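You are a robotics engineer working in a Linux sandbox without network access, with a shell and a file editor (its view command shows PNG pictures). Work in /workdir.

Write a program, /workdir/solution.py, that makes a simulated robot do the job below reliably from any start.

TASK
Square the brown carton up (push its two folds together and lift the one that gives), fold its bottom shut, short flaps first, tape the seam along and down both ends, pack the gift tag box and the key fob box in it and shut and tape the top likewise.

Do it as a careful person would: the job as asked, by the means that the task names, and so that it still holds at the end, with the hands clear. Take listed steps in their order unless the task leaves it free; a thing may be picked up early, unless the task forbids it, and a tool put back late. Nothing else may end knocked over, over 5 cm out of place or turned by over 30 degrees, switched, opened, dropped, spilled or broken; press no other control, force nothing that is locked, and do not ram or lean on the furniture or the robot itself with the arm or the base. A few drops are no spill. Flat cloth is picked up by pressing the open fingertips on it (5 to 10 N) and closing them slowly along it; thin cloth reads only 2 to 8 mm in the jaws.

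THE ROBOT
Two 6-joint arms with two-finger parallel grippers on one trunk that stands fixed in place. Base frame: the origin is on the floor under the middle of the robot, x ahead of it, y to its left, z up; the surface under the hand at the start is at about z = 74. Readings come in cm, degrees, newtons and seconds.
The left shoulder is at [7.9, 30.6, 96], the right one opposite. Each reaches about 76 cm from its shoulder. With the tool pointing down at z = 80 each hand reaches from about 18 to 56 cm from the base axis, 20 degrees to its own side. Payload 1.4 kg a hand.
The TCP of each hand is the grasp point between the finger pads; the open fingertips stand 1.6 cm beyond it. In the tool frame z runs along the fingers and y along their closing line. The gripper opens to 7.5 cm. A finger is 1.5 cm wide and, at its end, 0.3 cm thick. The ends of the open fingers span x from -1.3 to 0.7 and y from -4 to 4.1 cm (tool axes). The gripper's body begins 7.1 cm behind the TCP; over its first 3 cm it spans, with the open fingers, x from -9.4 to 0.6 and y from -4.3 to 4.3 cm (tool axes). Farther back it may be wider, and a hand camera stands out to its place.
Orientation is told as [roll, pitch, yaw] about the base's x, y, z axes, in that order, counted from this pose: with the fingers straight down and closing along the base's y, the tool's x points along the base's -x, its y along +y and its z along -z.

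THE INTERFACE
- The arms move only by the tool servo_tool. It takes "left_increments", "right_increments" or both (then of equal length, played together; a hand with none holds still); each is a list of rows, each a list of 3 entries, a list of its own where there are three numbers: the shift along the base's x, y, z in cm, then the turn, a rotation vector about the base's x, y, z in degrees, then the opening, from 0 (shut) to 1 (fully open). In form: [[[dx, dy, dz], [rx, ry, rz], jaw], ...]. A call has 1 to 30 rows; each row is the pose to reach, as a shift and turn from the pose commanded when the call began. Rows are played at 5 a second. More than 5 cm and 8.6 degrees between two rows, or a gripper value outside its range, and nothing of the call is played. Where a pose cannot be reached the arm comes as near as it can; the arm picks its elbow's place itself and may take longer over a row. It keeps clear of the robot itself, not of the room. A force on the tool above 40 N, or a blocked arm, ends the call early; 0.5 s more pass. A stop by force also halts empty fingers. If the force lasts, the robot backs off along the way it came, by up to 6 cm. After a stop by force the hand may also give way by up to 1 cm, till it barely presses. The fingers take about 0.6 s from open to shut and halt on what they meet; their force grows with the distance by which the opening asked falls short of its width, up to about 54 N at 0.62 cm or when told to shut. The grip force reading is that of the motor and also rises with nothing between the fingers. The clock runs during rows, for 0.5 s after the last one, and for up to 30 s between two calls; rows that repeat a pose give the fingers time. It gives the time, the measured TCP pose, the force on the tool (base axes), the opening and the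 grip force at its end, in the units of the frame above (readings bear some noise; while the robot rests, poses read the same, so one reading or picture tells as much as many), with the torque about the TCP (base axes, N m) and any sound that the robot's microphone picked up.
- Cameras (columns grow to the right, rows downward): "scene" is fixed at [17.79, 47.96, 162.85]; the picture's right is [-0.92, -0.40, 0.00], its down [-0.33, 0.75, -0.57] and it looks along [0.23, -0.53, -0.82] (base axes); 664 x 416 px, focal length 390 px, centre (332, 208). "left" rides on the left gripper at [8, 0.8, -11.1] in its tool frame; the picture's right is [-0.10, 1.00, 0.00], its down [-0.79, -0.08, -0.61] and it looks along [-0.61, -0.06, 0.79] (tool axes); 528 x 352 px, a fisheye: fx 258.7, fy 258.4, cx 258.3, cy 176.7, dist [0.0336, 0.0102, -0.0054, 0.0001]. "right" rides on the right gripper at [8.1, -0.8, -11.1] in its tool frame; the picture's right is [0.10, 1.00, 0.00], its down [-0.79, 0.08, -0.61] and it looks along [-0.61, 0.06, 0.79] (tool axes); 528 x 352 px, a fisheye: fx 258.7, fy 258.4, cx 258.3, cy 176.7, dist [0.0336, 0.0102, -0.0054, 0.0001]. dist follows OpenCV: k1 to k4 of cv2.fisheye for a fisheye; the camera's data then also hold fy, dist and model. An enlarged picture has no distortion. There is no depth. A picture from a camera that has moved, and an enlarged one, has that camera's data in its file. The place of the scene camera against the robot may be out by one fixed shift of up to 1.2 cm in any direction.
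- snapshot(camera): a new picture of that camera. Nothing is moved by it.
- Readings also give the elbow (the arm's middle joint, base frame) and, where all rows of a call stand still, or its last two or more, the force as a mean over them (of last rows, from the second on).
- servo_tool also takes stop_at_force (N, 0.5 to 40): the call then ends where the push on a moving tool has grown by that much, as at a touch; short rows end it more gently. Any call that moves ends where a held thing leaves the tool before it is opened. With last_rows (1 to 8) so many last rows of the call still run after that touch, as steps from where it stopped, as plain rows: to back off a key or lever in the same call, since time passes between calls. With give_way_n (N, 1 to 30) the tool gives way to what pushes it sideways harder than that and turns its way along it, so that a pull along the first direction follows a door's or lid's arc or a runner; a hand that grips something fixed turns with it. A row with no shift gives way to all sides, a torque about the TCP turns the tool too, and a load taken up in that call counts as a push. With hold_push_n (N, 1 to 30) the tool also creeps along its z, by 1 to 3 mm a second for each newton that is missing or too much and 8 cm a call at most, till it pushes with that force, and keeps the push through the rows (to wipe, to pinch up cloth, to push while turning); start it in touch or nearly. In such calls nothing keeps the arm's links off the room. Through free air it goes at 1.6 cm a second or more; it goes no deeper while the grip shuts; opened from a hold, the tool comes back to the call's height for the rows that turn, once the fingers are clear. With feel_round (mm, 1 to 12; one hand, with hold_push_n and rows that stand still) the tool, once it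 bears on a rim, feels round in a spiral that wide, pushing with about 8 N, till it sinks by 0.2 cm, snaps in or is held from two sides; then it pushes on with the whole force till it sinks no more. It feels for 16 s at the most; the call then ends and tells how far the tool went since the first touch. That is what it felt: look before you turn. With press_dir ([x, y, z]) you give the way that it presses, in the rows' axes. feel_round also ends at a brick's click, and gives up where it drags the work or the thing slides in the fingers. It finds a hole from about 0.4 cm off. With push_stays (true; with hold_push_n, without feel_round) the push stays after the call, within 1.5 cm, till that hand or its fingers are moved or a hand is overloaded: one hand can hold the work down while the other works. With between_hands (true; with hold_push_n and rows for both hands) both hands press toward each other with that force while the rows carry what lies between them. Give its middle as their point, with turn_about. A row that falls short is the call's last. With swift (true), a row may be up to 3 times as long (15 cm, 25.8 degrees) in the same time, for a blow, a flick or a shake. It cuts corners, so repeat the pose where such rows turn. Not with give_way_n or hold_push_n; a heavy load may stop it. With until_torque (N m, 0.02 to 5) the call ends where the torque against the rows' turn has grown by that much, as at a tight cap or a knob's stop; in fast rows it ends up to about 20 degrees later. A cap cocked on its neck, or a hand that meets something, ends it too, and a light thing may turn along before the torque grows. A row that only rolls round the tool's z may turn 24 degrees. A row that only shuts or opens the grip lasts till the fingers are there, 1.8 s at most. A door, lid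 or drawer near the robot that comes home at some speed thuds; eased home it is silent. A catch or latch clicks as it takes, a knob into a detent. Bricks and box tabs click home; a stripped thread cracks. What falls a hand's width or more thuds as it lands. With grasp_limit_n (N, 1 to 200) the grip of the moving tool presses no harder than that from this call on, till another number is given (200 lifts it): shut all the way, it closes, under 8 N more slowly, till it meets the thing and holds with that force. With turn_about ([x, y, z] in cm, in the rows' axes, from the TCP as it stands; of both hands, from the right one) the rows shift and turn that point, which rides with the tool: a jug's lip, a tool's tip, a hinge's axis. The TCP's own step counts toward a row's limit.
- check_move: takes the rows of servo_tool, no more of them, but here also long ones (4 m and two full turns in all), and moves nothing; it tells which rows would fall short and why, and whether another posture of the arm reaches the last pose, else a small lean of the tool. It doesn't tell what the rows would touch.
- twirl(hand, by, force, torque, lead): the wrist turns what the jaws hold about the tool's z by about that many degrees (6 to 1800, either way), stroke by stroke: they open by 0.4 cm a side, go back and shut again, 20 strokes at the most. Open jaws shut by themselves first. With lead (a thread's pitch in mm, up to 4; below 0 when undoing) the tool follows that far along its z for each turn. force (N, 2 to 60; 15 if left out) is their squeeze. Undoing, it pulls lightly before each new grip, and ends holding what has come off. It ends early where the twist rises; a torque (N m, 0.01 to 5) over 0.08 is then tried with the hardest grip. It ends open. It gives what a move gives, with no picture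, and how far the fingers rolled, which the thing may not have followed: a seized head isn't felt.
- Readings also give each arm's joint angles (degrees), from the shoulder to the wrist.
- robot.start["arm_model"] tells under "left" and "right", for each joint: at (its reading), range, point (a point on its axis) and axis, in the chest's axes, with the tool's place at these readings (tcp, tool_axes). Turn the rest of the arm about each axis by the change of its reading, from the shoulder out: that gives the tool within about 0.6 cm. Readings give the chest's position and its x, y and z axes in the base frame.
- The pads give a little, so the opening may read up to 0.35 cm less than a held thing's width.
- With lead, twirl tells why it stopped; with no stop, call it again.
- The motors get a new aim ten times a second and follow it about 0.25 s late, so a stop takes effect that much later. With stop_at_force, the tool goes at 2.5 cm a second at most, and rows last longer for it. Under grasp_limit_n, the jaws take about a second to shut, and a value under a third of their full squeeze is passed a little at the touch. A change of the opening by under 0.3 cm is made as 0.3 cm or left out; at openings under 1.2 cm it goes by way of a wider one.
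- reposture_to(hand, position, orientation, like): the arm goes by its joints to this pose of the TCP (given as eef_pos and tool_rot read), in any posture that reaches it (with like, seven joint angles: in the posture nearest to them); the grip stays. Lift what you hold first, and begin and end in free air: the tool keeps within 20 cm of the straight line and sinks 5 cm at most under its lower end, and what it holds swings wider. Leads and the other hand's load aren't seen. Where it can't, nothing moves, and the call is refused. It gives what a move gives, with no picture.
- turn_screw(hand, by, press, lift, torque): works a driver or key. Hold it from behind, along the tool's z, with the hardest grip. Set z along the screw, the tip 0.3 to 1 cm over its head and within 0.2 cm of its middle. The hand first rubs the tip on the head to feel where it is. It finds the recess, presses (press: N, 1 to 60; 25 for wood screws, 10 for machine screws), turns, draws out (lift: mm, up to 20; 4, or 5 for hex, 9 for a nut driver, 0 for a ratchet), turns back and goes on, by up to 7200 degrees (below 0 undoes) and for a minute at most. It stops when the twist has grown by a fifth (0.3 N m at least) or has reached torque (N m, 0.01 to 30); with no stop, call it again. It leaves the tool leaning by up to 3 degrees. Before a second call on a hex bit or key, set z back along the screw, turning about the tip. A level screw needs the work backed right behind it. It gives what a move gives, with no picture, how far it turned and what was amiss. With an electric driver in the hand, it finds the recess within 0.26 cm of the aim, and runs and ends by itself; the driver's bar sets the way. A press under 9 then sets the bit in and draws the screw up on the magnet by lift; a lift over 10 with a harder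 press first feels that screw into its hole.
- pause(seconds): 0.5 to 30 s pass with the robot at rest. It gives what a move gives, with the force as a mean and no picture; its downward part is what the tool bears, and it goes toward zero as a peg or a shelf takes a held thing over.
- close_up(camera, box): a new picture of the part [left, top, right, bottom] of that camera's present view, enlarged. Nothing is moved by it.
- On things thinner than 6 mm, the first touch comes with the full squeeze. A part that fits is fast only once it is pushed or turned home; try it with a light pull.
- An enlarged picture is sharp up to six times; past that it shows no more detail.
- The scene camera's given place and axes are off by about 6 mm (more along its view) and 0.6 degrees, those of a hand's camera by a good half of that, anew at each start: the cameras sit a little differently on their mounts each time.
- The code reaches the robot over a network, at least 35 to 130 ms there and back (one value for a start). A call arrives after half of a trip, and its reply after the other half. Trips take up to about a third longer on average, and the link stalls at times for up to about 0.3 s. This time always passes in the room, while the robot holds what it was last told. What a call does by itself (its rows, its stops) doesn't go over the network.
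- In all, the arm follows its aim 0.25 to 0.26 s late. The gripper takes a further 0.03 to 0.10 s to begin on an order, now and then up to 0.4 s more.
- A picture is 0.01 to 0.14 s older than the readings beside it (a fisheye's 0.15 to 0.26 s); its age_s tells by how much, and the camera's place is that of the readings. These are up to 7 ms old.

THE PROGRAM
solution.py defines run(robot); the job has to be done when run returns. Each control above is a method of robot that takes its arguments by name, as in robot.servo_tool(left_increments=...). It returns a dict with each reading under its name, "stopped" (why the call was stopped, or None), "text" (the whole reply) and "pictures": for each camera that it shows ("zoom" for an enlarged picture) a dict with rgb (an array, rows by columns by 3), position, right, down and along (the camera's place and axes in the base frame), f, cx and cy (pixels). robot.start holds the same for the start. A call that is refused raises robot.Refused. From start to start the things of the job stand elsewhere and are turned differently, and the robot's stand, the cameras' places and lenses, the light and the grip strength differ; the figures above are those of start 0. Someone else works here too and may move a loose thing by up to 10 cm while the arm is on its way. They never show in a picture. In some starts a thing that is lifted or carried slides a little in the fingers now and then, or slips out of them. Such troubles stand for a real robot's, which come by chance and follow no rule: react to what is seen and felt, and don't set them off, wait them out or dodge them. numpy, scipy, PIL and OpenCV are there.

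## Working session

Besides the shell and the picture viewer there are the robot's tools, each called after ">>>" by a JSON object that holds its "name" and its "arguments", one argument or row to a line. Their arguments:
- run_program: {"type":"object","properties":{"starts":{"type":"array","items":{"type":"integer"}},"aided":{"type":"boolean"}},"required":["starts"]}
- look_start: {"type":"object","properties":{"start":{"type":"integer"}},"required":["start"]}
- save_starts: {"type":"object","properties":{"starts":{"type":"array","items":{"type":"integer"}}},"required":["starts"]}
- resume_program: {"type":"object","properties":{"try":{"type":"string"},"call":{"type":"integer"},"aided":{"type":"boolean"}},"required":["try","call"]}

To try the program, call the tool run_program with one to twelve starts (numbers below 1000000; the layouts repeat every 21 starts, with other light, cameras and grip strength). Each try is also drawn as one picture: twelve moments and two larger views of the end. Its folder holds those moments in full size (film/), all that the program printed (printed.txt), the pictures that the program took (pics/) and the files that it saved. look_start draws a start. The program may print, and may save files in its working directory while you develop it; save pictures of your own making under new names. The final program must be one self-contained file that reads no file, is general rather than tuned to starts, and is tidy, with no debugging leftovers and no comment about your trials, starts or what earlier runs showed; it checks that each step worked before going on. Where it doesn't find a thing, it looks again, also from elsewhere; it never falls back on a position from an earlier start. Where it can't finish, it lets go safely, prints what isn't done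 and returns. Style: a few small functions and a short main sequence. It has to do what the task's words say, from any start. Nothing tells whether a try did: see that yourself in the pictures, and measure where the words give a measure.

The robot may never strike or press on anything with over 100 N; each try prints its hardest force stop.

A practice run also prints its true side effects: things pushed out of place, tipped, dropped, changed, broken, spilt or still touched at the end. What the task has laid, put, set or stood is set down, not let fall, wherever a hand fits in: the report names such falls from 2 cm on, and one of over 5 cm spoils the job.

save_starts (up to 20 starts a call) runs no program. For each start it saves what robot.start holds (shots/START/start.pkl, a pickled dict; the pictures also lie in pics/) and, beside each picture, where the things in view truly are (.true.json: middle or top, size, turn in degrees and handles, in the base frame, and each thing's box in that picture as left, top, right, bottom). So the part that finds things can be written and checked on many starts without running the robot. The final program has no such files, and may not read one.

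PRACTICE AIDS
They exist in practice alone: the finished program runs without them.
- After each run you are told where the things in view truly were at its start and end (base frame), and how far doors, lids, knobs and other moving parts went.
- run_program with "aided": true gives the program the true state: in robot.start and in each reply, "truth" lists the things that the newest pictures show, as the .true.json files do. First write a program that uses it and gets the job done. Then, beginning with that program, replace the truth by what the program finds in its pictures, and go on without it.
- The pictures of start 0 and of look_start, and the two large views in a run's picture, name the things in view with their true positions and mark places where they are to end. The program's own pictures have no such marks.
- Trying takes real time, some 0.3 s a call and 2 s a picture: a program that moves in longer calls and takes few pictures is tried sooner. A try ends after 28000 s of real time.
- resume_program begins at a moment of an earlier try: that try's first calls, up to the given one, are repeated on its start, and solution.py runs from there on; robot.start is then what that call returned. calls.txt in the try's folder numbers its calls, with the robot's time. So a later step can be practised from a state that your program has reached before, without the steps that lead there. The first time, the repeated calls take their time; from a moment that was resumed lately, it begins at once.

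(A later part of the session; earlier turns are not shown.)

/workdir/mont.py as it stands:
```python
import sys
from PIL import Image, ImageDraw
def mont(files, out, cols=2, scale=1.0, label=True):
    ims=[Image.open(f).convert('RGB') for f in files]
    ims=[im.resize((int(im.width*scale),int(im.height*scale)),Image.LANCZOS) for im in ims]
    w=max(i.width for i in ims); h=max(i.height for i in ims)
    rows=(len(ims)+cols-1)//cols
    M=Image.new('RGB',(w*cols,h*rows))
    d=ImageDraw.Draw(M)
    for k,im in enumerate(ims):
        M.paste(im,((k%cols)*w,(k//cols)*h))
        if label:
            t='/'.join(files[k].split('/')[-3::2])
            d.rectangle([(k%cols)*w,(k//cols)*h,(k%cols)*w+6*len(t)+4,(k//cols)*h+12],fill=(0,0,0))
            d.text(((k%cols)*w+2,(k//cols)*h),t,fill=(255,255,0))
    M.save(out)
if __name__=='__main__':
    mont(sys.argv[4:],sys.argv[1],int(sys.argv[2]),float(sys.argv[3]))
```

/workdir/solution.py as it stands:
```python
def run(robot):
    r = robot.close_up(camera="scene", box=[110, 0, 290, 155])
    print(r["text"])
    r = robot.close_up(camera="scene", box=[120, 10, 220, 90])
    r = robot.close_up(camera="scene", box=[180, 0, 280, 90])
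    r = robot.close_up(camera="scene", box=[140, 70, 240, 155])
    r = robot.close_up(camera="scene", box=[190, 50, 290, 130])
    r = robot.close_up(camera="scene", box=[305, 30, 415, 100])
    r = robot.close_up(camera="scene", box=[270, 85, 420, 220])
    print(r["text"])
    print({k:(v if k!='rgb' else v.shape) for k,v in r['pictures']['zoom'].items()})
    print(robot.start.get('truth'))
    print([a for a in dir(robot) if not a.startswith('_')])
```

View /workdir/tmp/m.png

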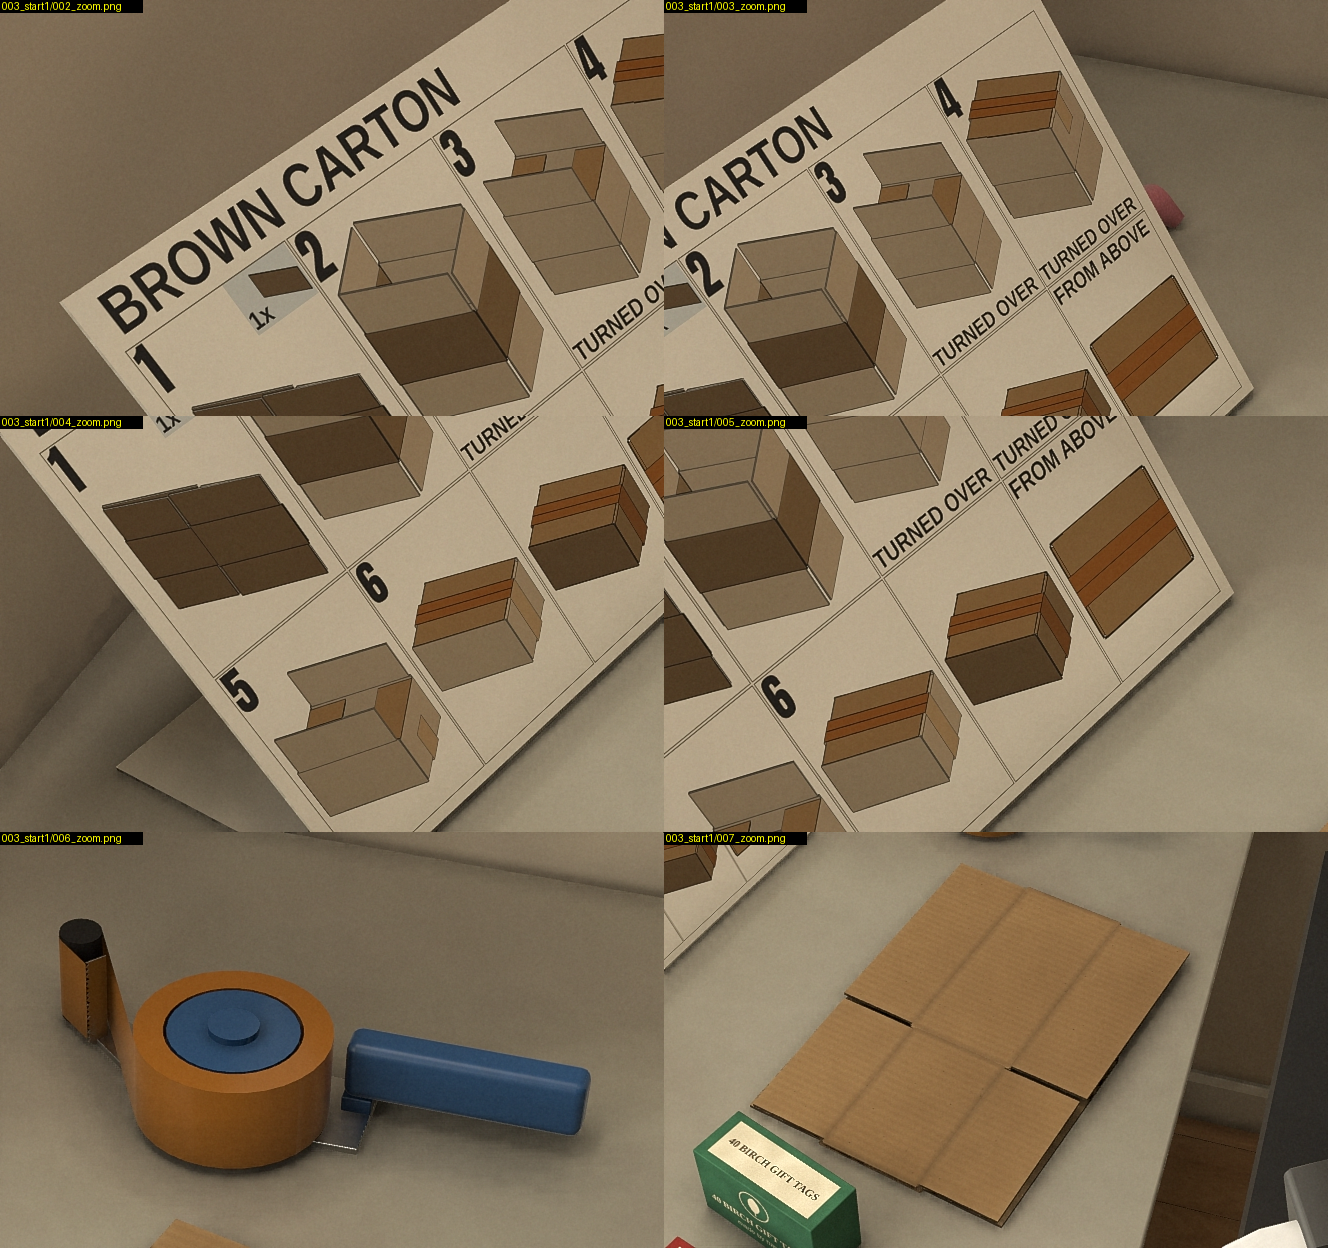

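```bash
cd /workdir; python3 -c "import mujoco; print(mujoco.__version__)"; python3 - <<'EOF'
import pkgutil
print([m.name for m in pkgutil.iter_modules() if 'site-packages' in getattr(m.module_finder,'path','')])
EOF
python3 - <<'EOF'
import pickle
from PIL import Image
for s in range(20):
    d=pickle.load(open(f'/workdir/shots/{s}/start.pkl','rb'))
    Image.fromarray(d['pictures']['scene']['rgb']).save(f'/workdir/tmp/s{s:02d}.png')
    p=d['pictures']['scene']
    print(s,d['left_eef_pos'],d['right_eef_pos'],p['position'],p['along'],p['f'],d['chest position'], d['arm_model']['left']['point'][0])
EOF
python3 mont.py tmp/m.png 3 0.8 tmp/s0[0-9].png tmp/s1[01].png;python3 mont.py tmp/m2.png 3 0.8 tmp/s1[2-9].png
```

```text
3.10.0
['OpenGL', 'PIL', 'absl', 'etils', 'fsspec', 'glfw', 'importlib_resources', 'mujoco', 'numpy', 'scipy', 'typing_extensions', 'zipp']
0 [30.13, 39.15, 97.69] [27.98, -27.88, 102.48] [ 17.79  47.96 162.85] [ 0.2301 -0.527  -0.8181] 390.2 [0.0, -0.0, 96.0] [6.0, 30.0, -4.09]
1 [28.53, 42.36, 97.49] [22.91, -49.43, 97.8] [ 21.32  56.05 161.41] [ 0.1776 -0.5666 -0.8046] 415.5 [0.01, 0.01, 96.0] [6.0, 30.0, -4.09]
2 [26.98, 45.49, 98.12] [29.37, -15.91, 98.04] [ 33.   -51.77 166.5 ] [ 0.264   0.4109 -0.8726] 485.4 [-0.0, 0.01, 96.01] [6.0, 30.0, -4.09]
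3 [25.48, 47.28, 97.91] [26.73, -45.22, 97.69] [ 34.42  68.63 158.6 ] [ 0.1243 -0.6745 -0.7278] 571.5 [-0.0, 0.01, 95.99] [6.0, 30.0, -4.09]
4 [28.47, 42.68, 97.96] [27.82, -18.33, 102.91] [ 37.46  74.34 195.92] [ 0.0886 -0.5938 -0.7997] 571.5 [-0.02, -0.01, 96.0] [6.0, 30.0, -4.09]
5 [29.88, 40.06, 97.91] [32.38, -27.79, 103.14] [ 42.59 -71.99 164.87] [ 0.1338  0.4829 -0.8654] 501.3 [0.01, -0.02, 95.99] [6.0, 30.0, -4.09]
6 [26.97, 45.33, 97.85] [25.09, -47.02, 101.11] [ 32.3  -22.05 186.24] [ 0.2294  0.0873 -0.9694] 507.8 [0.0, -0.0, 96.0] [6.0, 30.0, -4.09]
7 [26.14, 46.35, 97.86] [26.15, -46.33, 97.9] [ 23.    -4.42 184.07] [ 0.2008  0.1208 -0.9722] 528.5 [0.02, -0.01, 95.99] [6.0, 30.0, -4.09]
8 [30.81, 37.52, 97.96] [33.23, -31.89, 98.08] [ 42.65  53.93 164.97] [ 0.097  -0.6727 -0.7335] 571.5 [0.01, 0.03, 95.98] [6.0, 30.0, -4.09]
9 [27.23, 45.21, 97.84] [28.38, -17.57, 101.2] [ 17.61  55.55 160.5 ] [ 0.2578 -0.5206 -0.8139] 400.2 [-0.01, -0.01, 96.0] [6.0, 30.0, -4.09]
10 [25.54, 47.24, 102.69] [31.35, -11.31, 98.06] [ 33.47 -57.61 153.85] [ 0.1653  0.5826 -0.7958] 479.9 [-0.0, 0.01, 96.0] [6.0, 30.0, -4.09]
11 [29.74, 39.96, 97.85] [32.53, -22.43, 97.96] [ 24.49  53.86 161.42] [ 0.209  -0.6533 -0.7276] 571.5 [0.01, 0.0, 96.0] [6.0, 30.0, -4.09]
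12 [28.61, 42.55, 100.25] [33.44, -20.74, 97.93] [ 35.12  55.   164.34] [ 0.1404 -0.6269 -0.7664] 571.5 [0.01, 0.0, 95.98] [6.0, 30.0, -4.09]
13 [27.15, 45.06, 97.98] [24.86, -47.23, 102.39] [  4.94  95.31 226.65] [ 0.2241 -0.5255 -0.8208] 571.5 [0.0, 0.01, 95.99] [6.0, 30.0, -4.09]
14 [28.29, 43.09, 97.89] [23.53, -49.01, 97.98] [ 29.51  91.67 184.84] [ 0.1756 -0.6981 -0.6941] 571.5 [-0.02, -0.01, 96.01] [6.0, 30.0, -4.09]
15 [28.09, 43.29, 97.83] [23.71, -48.92, 97.83] [ 28.04  51.4  169.64] [ 0.1565 -0.6074 -0.7789] 571.5 [0.01, -0.02, 96.0] [6.0, 30.0, -4.09]
16 [24.82, 47.9, 100.67] [27.31, -44.47, 97.62] [-12.75  64.01 191.66] [ 0.3571 -0.4877 -0.7966] 571.5 [-0.0, 0.0, 95.99] [6.0, 30.0, -4.09]
17 [25.3, 47.28, 98.0] [30.08, -14.01, 100.6] [ 35.32 -53.98 156.21] [ 0.1351  0.5395 -0.8311] 486.3 [-0.01, 0.0, 95.99] [6.0, 30.0, -4.09]
18 [26.34, 45.65, 97.84] [29.16, -16.27, 98.06] [ 27.77  55.22 167.11] [ 0.157  -0.5907 -0.7914] 571.5 [-0.0, 0.0, 96.01] [6.0, 30.0, -4.09]
19 [28.85, 42.25, 97.76] [31.25, -23.8, 97.95] [ 25.21  47.78 167.63] [ 0.2211 -0.5677 -0.793 ] 571.5 [0.01, 0.01, 95.98] [6.0, 30.0, -4.09]
```

View /workdir/tmp/m.png

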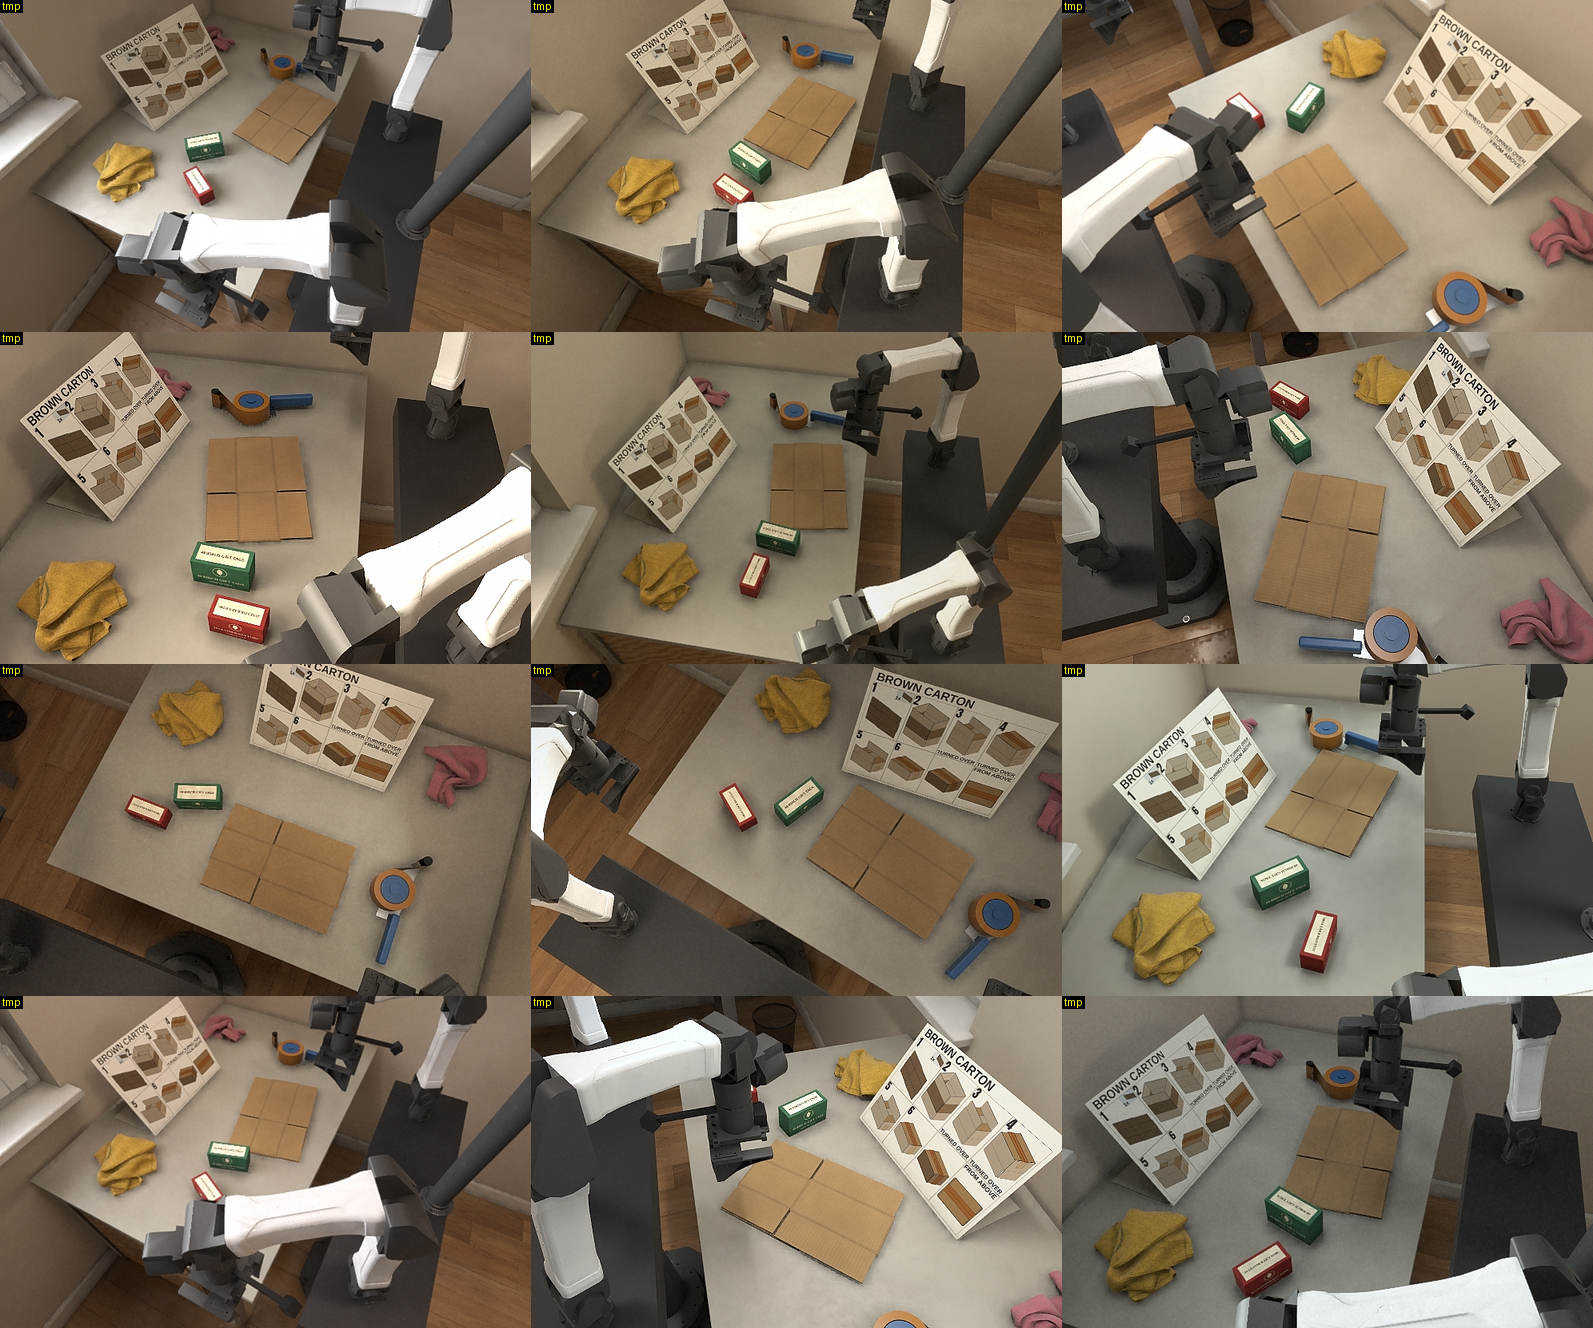

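View /workdir/tmp/m2.png

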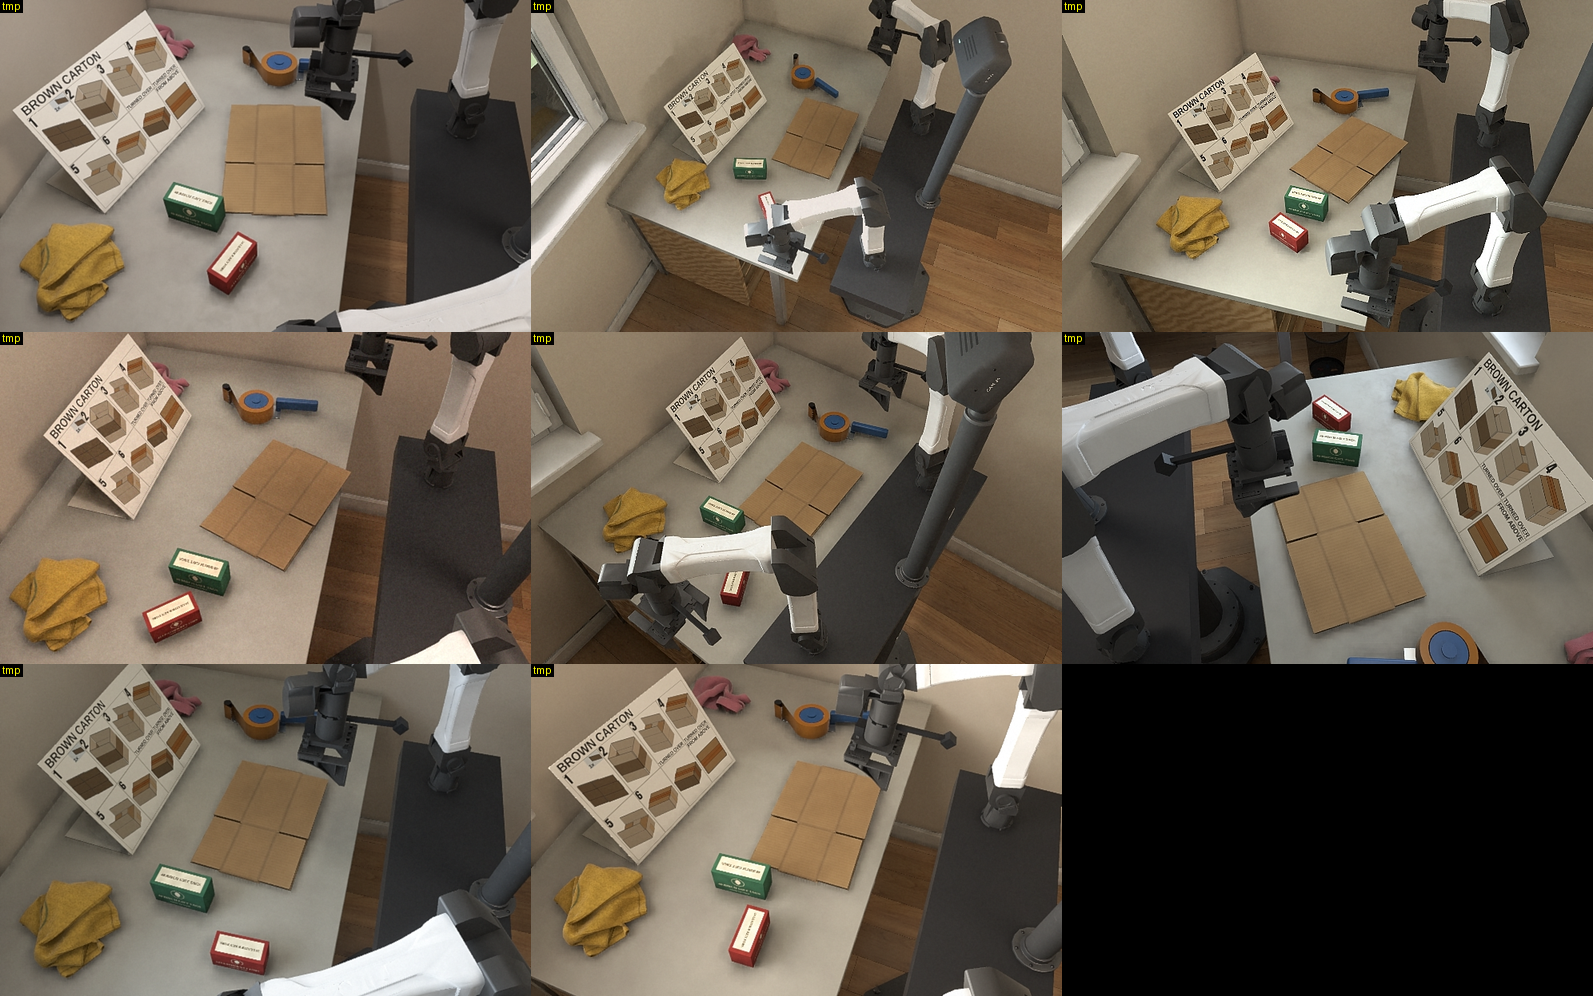

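```bash
cd /workdir; python3 - <<'EOF'
import pickle, numpy as np
from scipy.spatial.transform import Rotation as Rot
np.set_printoptions(precision=3,suppress=True)
for s in [0,1,5]:
  d=pickle.load(open(f'/workdir/shots/{s}/start.pkl','rb'))
  for h in ['left','right']:
    m=d['arm_model'][h]
    at=np.array(m['at']); P=np.array(m['point']); A=np.array(m['axis'])
    tgt=np.array([0,0,0,90,0,90,0.])
    R=np.eye(3); t=np.zeros(3); out=[]
    for i in range(7):
        p=R@P[i]+t; a=R@A[i]
        out.append((p,a))
        if i==2: continue
        Q=Rot.from_rotvec(a/np.linalg.norm(a)*np.radians(tgt[i]-at[i])).as_matrix()
        R=Q@R; t=Q@(t-p)+p
    print(s,h)
    if s==0:
        for p,a in out: print('  ',p,a)
    print('  tcp',R@np.array(m['tcp'])+t, (R@np.array(m['tool_axes']).T).T.ravel())
EOF
```

```text
0 left
   [ 6.   30.   -4.09] [ 0.  0. -1.]
   [ 8.002 30.001  0.   ] [-0.  1.  0.]
   [ 8.002 30.001 -0.   ] [0. 0. 0.]
   [ 7.996 29.998 26.401] [-0.  1.  0.]
   [32.502 29.995 32.401] [-0.  1.  0.]
   [39.9   30.003 36.345] [0. 0. 1.]
   [43.432 30.004 32.398] [-1. -0.  0.]
  tcp [56.533 30.005 27.995] [-0.  0. -1. -0.  1.  0.  1.  0. -0.]
0 right
   [  6.   -30.    -4.09] [0. 0. 1.]
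   [  7.996 -29.995   0.   ] [0. 1. 0.]
   [  7.996 -29.995   0.   ] [0. 0. 0.]
   [  7.997 -29.996  26.405] [ 0.  1. -0.]
   [ 32.502 -29.992  32.399] [0. 1. 0.]
   [ 39.903 -30.     36.348] [-0.  0. -1.]
   [ 43.432 -29.999  32.397] [ 1. -0. -0.]
  tcp [ 56.53  -30.     28.003] [-0. -0. -1.  0.  1. -0.  1. -0. -0.]
1 left
  tcp [56.534 30.005 27.999] [ 0. -0. -1.  0.  1. -0.  1. -0.  0.]
1 right
  tcp [ 56.533 -30.007  28.006] [ 0.  0. -1.  0.  1. -0.  1. -0.  0.]
5 left
  tcp [56.532 29.998 28.007] [ 0.  0. -1.  0.  1.  0.  1. -0.  0.]
5 right
  tcp [ 56.532 -29.999  28.   ] [ 0. -0. -1. -0.  1.  0.  1.  0.  0.]
```

```bash
cd /workdir; mkdir -p src; cat > src/kin.py <<'EOF'
import numpy as np
import cv2
from scipy.spatial.transform import Rotation as Rot
np.set_printoptions(precision=2, suppress=True, linewidth=160)

DOWN = np.diag([-1.0, 1.0, -1.0])
X, Y, Z = np.eye(3)


def vec(*a):
    return np.array(a, float)


def unit(v):
    return np.asarray(v, float) / np.linalg.norm(v)


def rot(axis, deg):
    return Rot.from_rotvec(unit(axis) * np.radians(deg)).as_matrix()


def rotvec(R):
    return Rot.from_matrix(R).as_rotvec(degrees=True)


def from_rotvec(v):
    return Rot.from_rotvec(v, degrees=True).as_matrix()


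def from_rpy(rpy):
    return Rot.from_euler("xyz", rpy, degrees=True).as_matrix() @ DOWN


def to_rpy(R):
    return Rot.from_matrix(R @ DOWN.T).as_euler("xyz", degrees=True)


def tool_axes(z, x=None, y=None):
    z = unit(z)
    if x is None:
        x = np.cross(y, z)
    x = unit(x - z * (z @ x))
    return np.column_stack([x, np.cross(z, x), z])


LIMITS = np.array([[-148, 148], [-88, 118], [2, 175], [-88, 88], [-88, 88], [-118, 118]], float)


def base_of(hand):
    return vec(6, 30 if hand == "left" else -30, 96)


def joints_of(hand, reading):
    a = reading
    s = -1 if hand == "left" else 1
    return vec(s * a[0], a[1], a[3], a[4], s * (a[5] - 90), s * a[6])


def reading_of(hand, q):
    s = -1 if hand == "left" else 1
    return [s * q[0], q[1], 0.0, q[2], q[3], 90 + s * q[4], s * q[5]]


def fk(hand, q):
    R = rot(Z, q[0]); p = base_of(hand) + R @ vec(2, 0, 0); pts = [p]
    R = R @ rot(Y, q[1]); p = p + R @ vec(0, 0, 26.4); pts.append(p)
    R = R @ rot(Y, q[2] - 90); p = p + R @ vec(24.5, 0, 6); pts.append(p)
    R = R @ rot(Y, q[3]); p = p + R @ vec(7.4, 0, 0); pts.append(p)
    R = R @ rot(Z, -q[4]) @ rot(X, q[5]) @ np.array([[0, 0, 1], [0, 1, 0], [-1, 0, 0.]])
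    p = p + R @ vec(4.4, 0, 16.63); pts.append(p)
    return p, R, np.array(pts)


def ik(hand, p, R):
    """Joint angles for a tool pose, or None when it is out of the arm's length."""
    w = p - R @ vec(4.4, 0, 16.63) - base_of(hand)
    q1 = np.degrees(np.arctan2(w[1], w[0]))
    A = rot(Z, -q1)
    z, w = A @ R[:, 2], A @ w
    q5 = -np.degrees(np.arcsin(np.clip(z[1], -1, 1)))
    pitch = np.degrees(np.arctan2(-z[2], z[0]))
    B = rot(Y, pitch) @ rot(Z, -q5)
    y = B.T @ A @ R[:, 1]
    q6 = np.degrees(np.arctan2(y[2], y[1]))
    j = w - rot(Y, pitch) @ vec(7.4, 0, 0) - vec(2, 0, 0)
    d, a, b = np.hypot(j[0], j[2]), 26.4, np.hypot(24.5, 6)
    if not abs(a - b) < d < a + b:
        return None
    q2 = np.degrees(np.arctan2(j[0], j[2]) - np.arccos((a * a + d * d - b * b) / (2 * a * d)))
    q3 = np.degrees(np.pi - np.arccos((a * a + b * b - d * d) / (2 * a * b)) + np.arctan2(6, 24.5))
    q4 = (pitch - q2 - q3 + 90 + 180) % 360 - 180
    return vec(q1, q2, q3, q4, q5, q6)


def margin(hand, p, R):
    q = ik(hand, p, R)
    if q is None:
        return -99.0
    return float(min((q - LIMITS[:, 0]).min(), (LIMITS[:, 1] - q).min(), q[2] - 13.8 - 10))


def project(cam, pts):
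    d = np.asarray(pts, float) - cam["position"]
    x, y, z = d @ cam["right"], d @ cam["down"], d @ cam["along"]
    if cam.get("model") == "fisheye":
        r = np.hypot(x, y) + 1e-9
        t = np.arctan2(r, z)
        k = cam["dist"]
        s = t * (1 + t**2 * (k[0] + t**2 * (k[1] + t**2 * (k[2] + t**2 * k[3])))) / r
    else:
        s = 1 / np.maximum(z, 1e-3)
    return np.stack([cam["cx"] + cam["f"] * x * s, cam["cy"] + cam.get("fy", cam["f"]) * y * s], -1)


def rays(cam, px):
    px = np.asarray(px, float)
    x, y = (px[..., 0] - cam["cx"]) / cam["f"], (px[..., 1] - cam["cy"]) / cam.get("fy", cam["f"])
    z = np.ones_like(x)
    if cam.get("model") == "fisheye":
        r = np.hypot(x, y) + 1e-9
        k, t = cam["dist"], r
        for _ in range(8):
            t = r / (1 + t**2 * (k[0] + t**2 * (k[1] + t**2 * (k[2] + t**2 * k[3]))))
        x, y, z = x * np.sin(t) / r, y * np.sin(t) / r, np.cos(t)
    d = x[..., None] * cam["right"] + y[..., None] * cam["down"] + z[..., None] * cam["along"]
    return d / np.linalg.norm(d, axis=-1, keepdims=True)


def on_plane(cam, px, height):
    d = rays(cam, px)
    return cam["position"] + d * ((height - cam["position"][2]) / d[..., 2])[..., None]
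EOF
cat > src/dev.py <<'EOF'


class Dev:
    def __init__(self, robot):
        self.robot = robot
        self.n = 0
        self.take(robot.start)
        self.cmd = {h: (self.p[h].copy(), self.R[h].copy()) for h in ("left", "right")}
        self.jaw = {h: (1.0 if self.r[h + "_finger_gap"] > 7.3 else 0.0) for h in ("left", "right")}

    def take(self, r):
        if "left_eef_pos" in r:
            self.r = r
            self.p = {h: np.array(r[h + "_eef_pos"], float) for h in ("left", "right")}
            self.R = {h: from_rpy(r[h + "_tool_rot"]) for h in ("left", "right")}
        if r.get("truth"):
            self.truth = {t["name"]: t for t in r["truth"]}
        return r

    def call(self, name, **kw):
        self.n += 1
        return self.take(getattr(self.robot, name)(**kw))

    def show(self, tag, hands=("left", "right")):
        for h in hands:
            r = self.r
            print(f"[{self.n}] {tag} {h[0]} p", self.p[h], "rpy", to_rpy(self.R[h]), "err", self.p[h] - self.cmd[h][0], rotvec(self.R[h] @ self.cmd[h][1].T).round(1),
                  "F", r[h + "_force"], "T", r[h + "_ft_torque"], "gap", r[h + "_finger_gap"], r[h + "_grip_force"], r["stopped"] or "")

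    def path(self, ways, step=2.0, turn=6.0, tag=None, hold=0, **kw):
        """ways: {hand: [(p, R, jaw), ...]}; all lists equally long."""
        hands = list(ways)
        rows = {h: [] for h in hands}
        cur = {h: (*self.cmd[h], self.jaw[h]) for h in hands}
        for k in range(len(ways[hands[0]])):
            nxt = {}
            for h in hands:
                w = list(ways[h][k]) + [None] * 2
                nxt[h] = tuple(cur[h][i] if w[i] is None else w[i] for i in range(3))
            n = max(max(np.linalg.norm(nxt[h][0] - cur[h][0]) / step, np.linalg.norm(rotvec(nxt[h][1] @ cur[h][1].T)) / turn) for h in hands)
            n = max(1, int(np.ceil(n - 1e-6)))
            for h in hands:
                w = rotvec(nxt[h][1] @ cur[h][1].T)
                for i in range(1, n + 1):
                    rows[h].append((cur[h][0] + (nxt[h][0] - cur[h][0]) * i / n, from_rotvec(w * i / n) @ cur[h][1], nxt[h][2]))
            cur = nxt
        for h in hands:
            rows[h] += [rows[h][-1]] * hold
        r = None
        while rows[hands[0]]:
            args = {}
            m = 0
            while m < min(30, len(rows[hands[0]])) and all(np.linalg.norm(rotvec(rows[h][m][1] @ self.cmd[h][1].T)) < 170 for h in hands):
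                m += 1
            for h in hands:
                p0, R0 = self.cmd[h]
                part, rows[h] = rows[h][:m], rows[h][m:]
                args[h + "_increments"] = [[(p - p0).tolist(), rotvec(R @ R0.T).tolist(), float(j)] for p, R, j in part]
                self.cmd[h], self.jaw[h] = (part[-1][0].copy(), part[-1][1].copy()), part[-1][2]
            r = self.call("servo_tool", **args, **kw)
            if r["stopped"]:
                for h in hands:
                    self.cmd[h] = (self.p[h].copy(), self.R[h].copy())
                break
        if tag:
            self.show(tag, hands)
        return r

    def go(self, h, p=None, R=None, jaw=None, **kw):
        return self.path({h: [(None if p is None else np.array(p, float), R, jaw)]}, **kw)

    def rel(self, h, d, w=None, jaw=None, **kw):
        return self.go(h, self.cmd[h][0] + np.array(d, float), None if w is None else from_rotvec(w) @ self.cmd[h][1], jaw, **kw)

    def snap(self, cam="scene"):
        return self.call("snapshot", camera=cam)["pictures"][cam]

    def zoom(self, cam, box):
        return self.call("close_up", camera=cam, box=[int(b) for b in box])["pictures"]["zoom"]

    def zoom_at(self, pts, cam, name="scene", pad=5):
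        px = project(cam, np.array(pts, float))
        lo, hi = px.min(0) - pad, px.max(0) + pad
        H, W = cam["rgb"].shape[:2]
        return self.zoom(name, [max(0, lo[0]), max(0, lo[1]), min(W, hi[0]), min(H, hi[1])])

    def tell(self, *keys):
        for n, t in self.truth.items():
            if not keys or any(k in n for k in keys):
                print("     ", n.replace("brown carton", "C"), {k: v for k, v in t.items() if k in ("centre", "top", "yaw", "tilt", "now", "pivot", "axis", "handles", "foot_top_z") or k not in ("name", "size", "moves", "shut_open", "box")})


def cube(c, r):
    r = np.ones(3) * r
    return [np.array(c) + r * vec(a, b, d) for a in (-1, 1) for b in (-1, 1) for d in (-1, 1)]

EOF
cat > mk.sh <<'EOF'
#!/bin/bash
cat /workdir/src/kin.py /workdir/src/dev.py "$@" > /workdir/solution.py
EOF
chmod +x mk.sh; mkdir -p exp; cat > exp/e1.py <<'EOF'
def run(robot):
    d = Dev(robot)
    import time
    sc = robot.start["pictures"]["scene"]
    t0=time.time()
    r = d.go("right", [42, -57, 92], DOWN, tag="over gun")
    print(time.time()-t0)
    print(r["text"]); print(list(r.keys()), list(r["pictures"]))
    d.tell()
    print(ik("right", d.p["right"], d.R["right"]), joints_of("right", r["right_joint angles"]))
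    d.go("right", [56, -57, 90], rot(Y, 0) @ DOWN, tag="b")
    c = d.snap("right")
    d.zoom_at(cube([47, -56, 77], [16, 7, 3]), c, "right")
    d.zoom_at(cube([60, -59, 77], [5, 5, 3]), c, "right")
    d.go("right", [62, -57, 88], rot(Y, 15) @ DOWN, tag="c")
    c = d.snap("right")
    d.zoom_at(cube([60, -59, 77], [5, 5, 3]), c, "right")
    d.zoom_at(cube(d.p["right"] + vec(4,0,8), [12, 12, 12]), sc)
    d.go("right", [56, -57, 90], rot(Z, 60) @ DOWN, tag="d")
    c = d.snap("right")
    d.zoom_at(cube([60, -59, 77], [5, 5, 3]), c, "right")
    d.zoom_at(cube(d.p["right"] + vec(2,0,8), [10, 10, 10]), sc)
    d.go("right", [52, -50, 90], rot(Z, -90) @ DOWN, tag="e")
    c = d.snap("right")
    d.zoom_at(cube([47, -56, 77], [16, 7, 3]), c, "right")
    d.zoom_at(cube(d.p["right"] + vec(2,0,8), [10, 10, 10]), sc)
    print(time.time()-t0)
EOF
./mk.sh exp/e1.py; python3 - <<'EOF'
import sys; sys.path.insert(0,'/workdir/src')
from kin import *
import pickle
d=pickle.load(open('/workdir/shots/1/start.pkl','rb'))
for h in ['left','right']:
    q=joints_of(h,d[h+'_joint angles']); p,R,_=fk(h,q)
    print(q,p,to_rpy(R),d[h+'_eef_pos'],d[h+'_tool_rot'],ik(h,p,R))
q=vec(20,30,80,40,-30,50); print(ik('left',*fk('left',q)[:2]))
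for p,R in [([56,-57,90],DOWN),([62,-57,88],rot(Y,15)@DOWN),([56,-57,90],rot(Z,60)@DOWN),([52,-50,90],rot(Z,-90)@DOWN)]:
    print(ik('right',vec(*p),R))
# reach with tool down
for z in [75,80,85,90,95,100,105,110]:
    rs=[r for r in range(5,80) if margin('right',vec(6+r,-30,z),DOWN)>0]
    print(z,rs[:1],rs[-1:])
EOF
```

```text
[ 24.3   5.3 100.2  74.5  -0.6  24.3] [28.55 42.36 97.51] [0.55 0.25 0.  ] [28.53, 42.36, 97.49] [0.5, 0.4, 0.0] [ 24.3   5.3 100.2  74.5  -0.6  24.3]
[-42.1   3.2 101.7  74.7   0.4 -42.1] [ 22.94 -49.43  97.83] [-0.56 -0.03 -0.  ] [22.91, -49.43, 97.8] [-0.5, 0.1, 0.0] [-42.1   3.2 101.7  74.7   0.4 -42.1]
[ 20.  30.  80.  40. -30.  50.]
None
None
None
None
75 [6] [48]
80 [5] [48]
85 [5] [47]
90 [5] [45]
95 [5] [41]
100 [10] [35]
105 [] []
110 [] []
```

```bash
cd /workdir; cat > td.py <<'EOF'
import sys; sys.path.insert(0,'/workdir/src')
from kin import *
import pickle
from PIL import Image
def topdown(cam,z=74,res=3,xr=(0,110),yr=(-85,60)):
    xs=np.arange(xr[1],xr[0],-1/res); ys=np.arange(yr[1],yr[0],-1/res)
    P=np.stack([*np.meshgrid(xs,ys,indexing='ij'),np.full((len(xs),len(ys)),z)],-1)
    px=project(cam,P).astype(np.float32)
    im=cv2.remap(cam['rgb'],px[...,0]-.5,px[...,1]-.5,cv2.INTER_LINEAR)
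    f=lambda x,y:(int((yr[1]-y)*res),int((xr[1]-x)*res))
    return im,f
if __name__=='__main__':
    ims=[]
    for s in range(20):
        d=pickle.load(open(f'/workdir/shots/{s}/start.pkl','rb'))
        im,f=topdown(d['pictures']['scene'],res=2.6)
        im=im.copy()
        for y in (30,-30):
            cv2.circle(im,f(6,y),3,(255,0,0),-1); cv2.circle(im,f(6,y),int(48*2.6),(255,0,0),1)
        for x in (20,40,60,80): cv2.line(im,f(x,60),f(x,-85),(0,255,255),1)
        cv2.line(im,f(0,0),f(110,0),(0,255,255),1)
        cv2.putText(im,str(s),(2,18),0,0.6,(255,255,0),2)
        ims.append(im)
    M=np.vstack([np.hstack(ims[i*4:i*4+4]) for i in range(5)])
    Image.fromarray(M).save('/workdir/tmp/m.png')
EOF
python3 td.py
```

```text
(no output)
```

View /workdir/tmp/m.png

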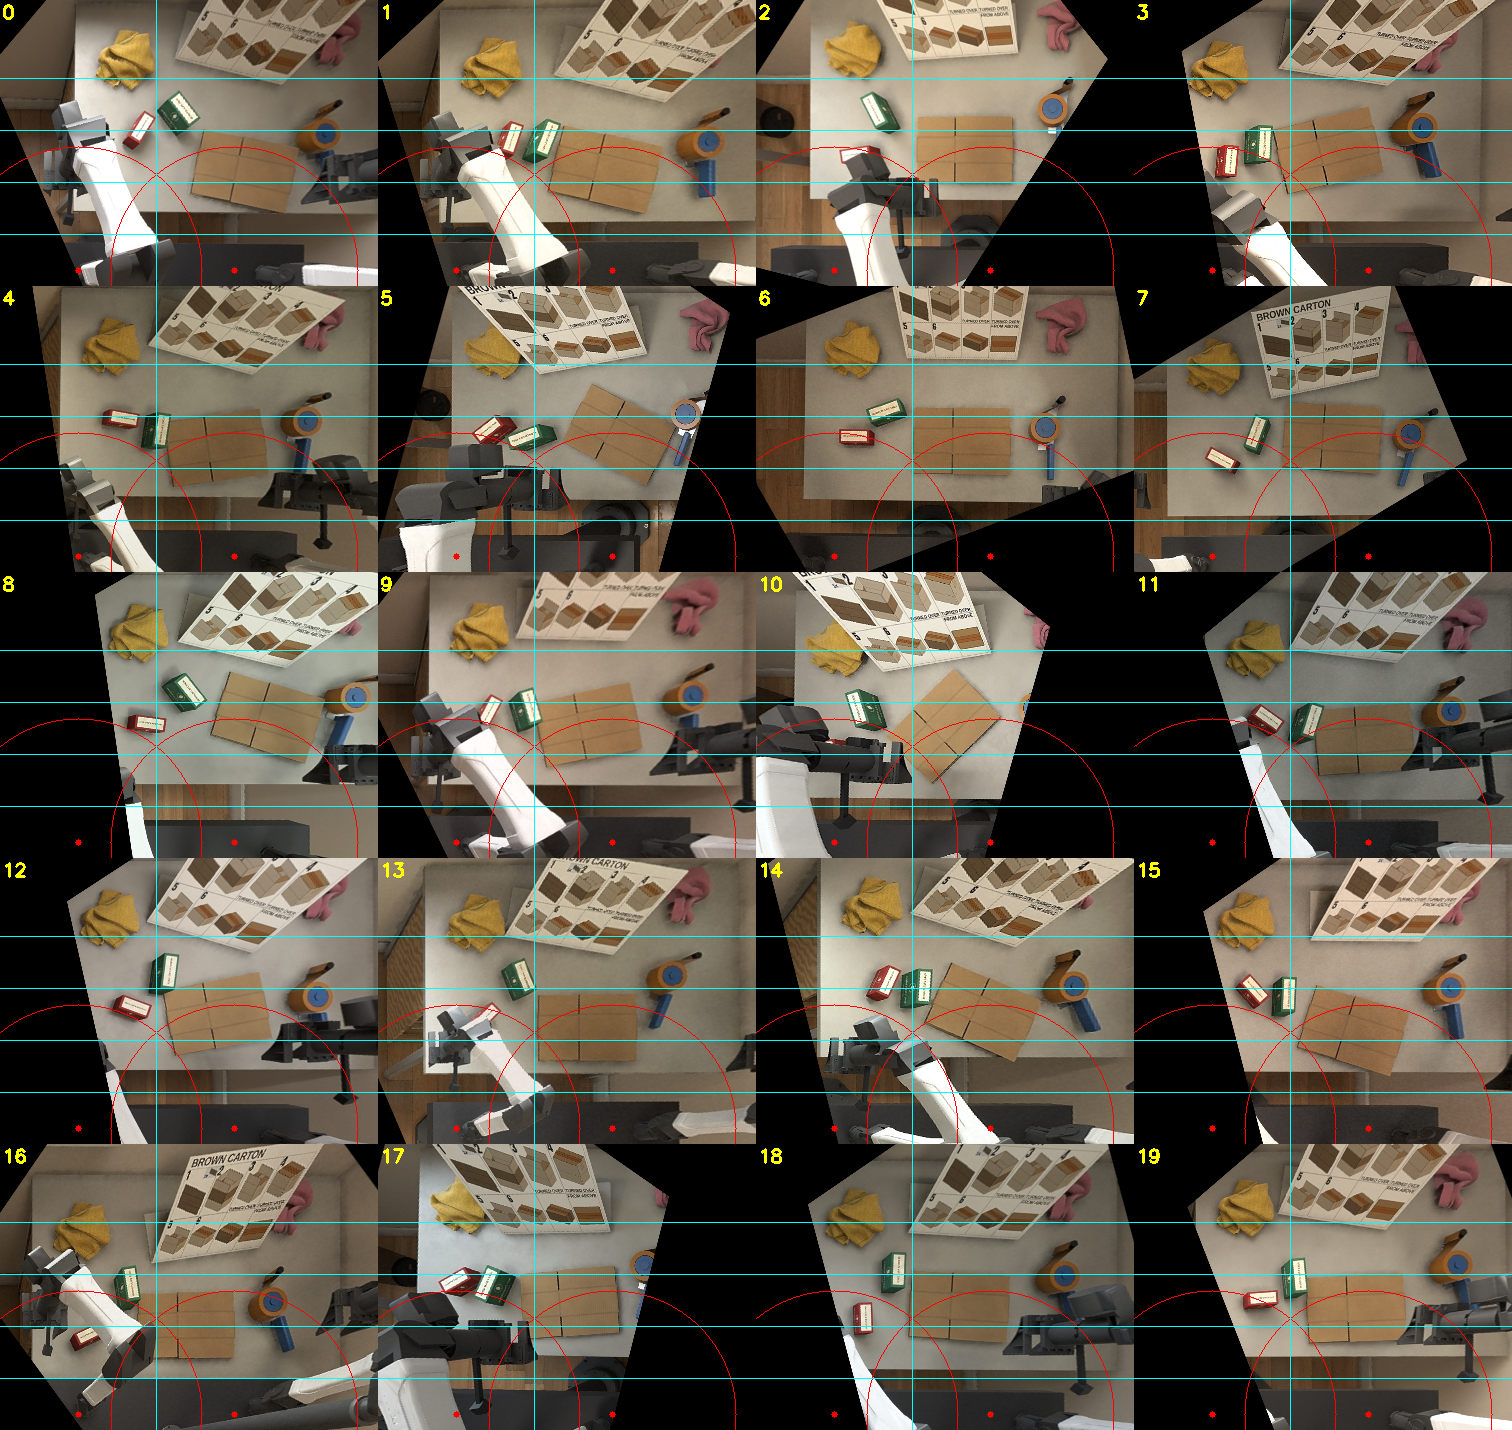

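```bash
cd /workdir; cat > exp/e1.py <<'EOF'
def run(robot):
    d = Dev(robot)
    import time
    sc = robot.start["pictures"]["scene"]
    t0=time.time()
    r = d.go("right", [40, -57, 92], DOWN, tag="over gun")
    print(time.time()-t0)
    print(r["text"]); print(list(r.keys()), list(r.get("pictures",{})))
    d.tell()
    c = d.snap("right")
    d.zoom_at(cube([47, -56, 77], [16, 7, 3]), c, "right")
    d.go("right", [58, -64, 88], rot(Z,-30)@rot(Y, -25) @ DOWN, tag="b")
    c = d.snap("right")
    d.zoom_at(cube([47, -56, 77], [16, 7, 3]), c, "right")
    d.zoom_at(cube([60, -59, 77], [5, 5, 3]), c, "right")
    d.zoom_at(cube(d.p["right"] + vec(-2,0,8), [10, 10, 10]), sc)
    d.go("right", [58, -45, 88], rot(Z,-60)@rot(Y, -25) @ DOWN, tag="c")
    c = d.snap("right")
    d.zoom_at(cube([57, -57, 77], [7, 7, 3]), c, "right")
    d.zoom_at(cube(d.p["right"] + vec(0,0,8), [10, 10, 10]), sc)
    d.go("right", [46, -66, 86], rot(Z,40)@rot(Y, -25) @ DOWN, tag="d")
    c = d.snap("right")
    d.zoom_at(cube([57, -57, 77], [7, 7, 3]), c, "right")
    d.zoom_at(cube(d.p["right"] + vec(0,0,8), [10, 10, 10]), sc)
    print(time.time()-t0)
EOF
./mk.sh exp/e1.py; python3 - <<'EOF'
import sys; sys.path.insert(0,'/workdir/src')
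from kin import *
for p,R in [([40,-57,92],DOWN),([58, -64, 88], rot(Z,-30)@rot(Y, -25) @ DOWN),([58, -45, 88], rot(Z,-60)@rot(Y, -25) @ DOWN),([46, -66, 86], rot(Z,40)@rot(Y, -25) @ DOWN)]:
    print(ik('right',vec(*p),R), R[:,2])
EOF
```

```text
[-35.11  48.77  49.    82.23  -0.   -35.11] [ 0.  0. -1.]
None [ 0.37 -0.21 -0.91]
[-13.77  58.8   39.73  63.59  17.77  43.42] [ 0.21 -0.37 -0.91]
None [ 0.32  0.27 -0.91]
```

```bash
cd /workdir; sed -i 's/\[58, -64, 88\], rot(Z,-30)@rot(Y, -25)/[56, -62, 86], rot(Z,-30)@rot(Y, -45)/; s/\[46, -66, 86\], rot(Z,40)@rot(Y, -25)/[46, -62, 86], rot(Z,40)@rot(Y, -10)/' exp/e1.py; ./mk.sh exp/e1.py; python3 - <<'EOF'
import sys; sys.path.insert(0,'/workdir/src')
from kin import *
for p,R in [([56, -62, 86], rot(Z,-30)@rot(Y, -45) @ DOWN),([46, -62, 86], rot(Z,40)@rot(Y, -10) @ DOWN)]:
    print(ik('right',vec(*p),R), R[:,2])
EOF
```

```text
[-33.07  47.55  74.01  13.48  -2.17  -2.17] [ 0.61 -0.35 -0.71]
[-37.08  67.66  25.83  84.26  -9.74 -76.89] [ 0.13  0.11 -0.98]
```

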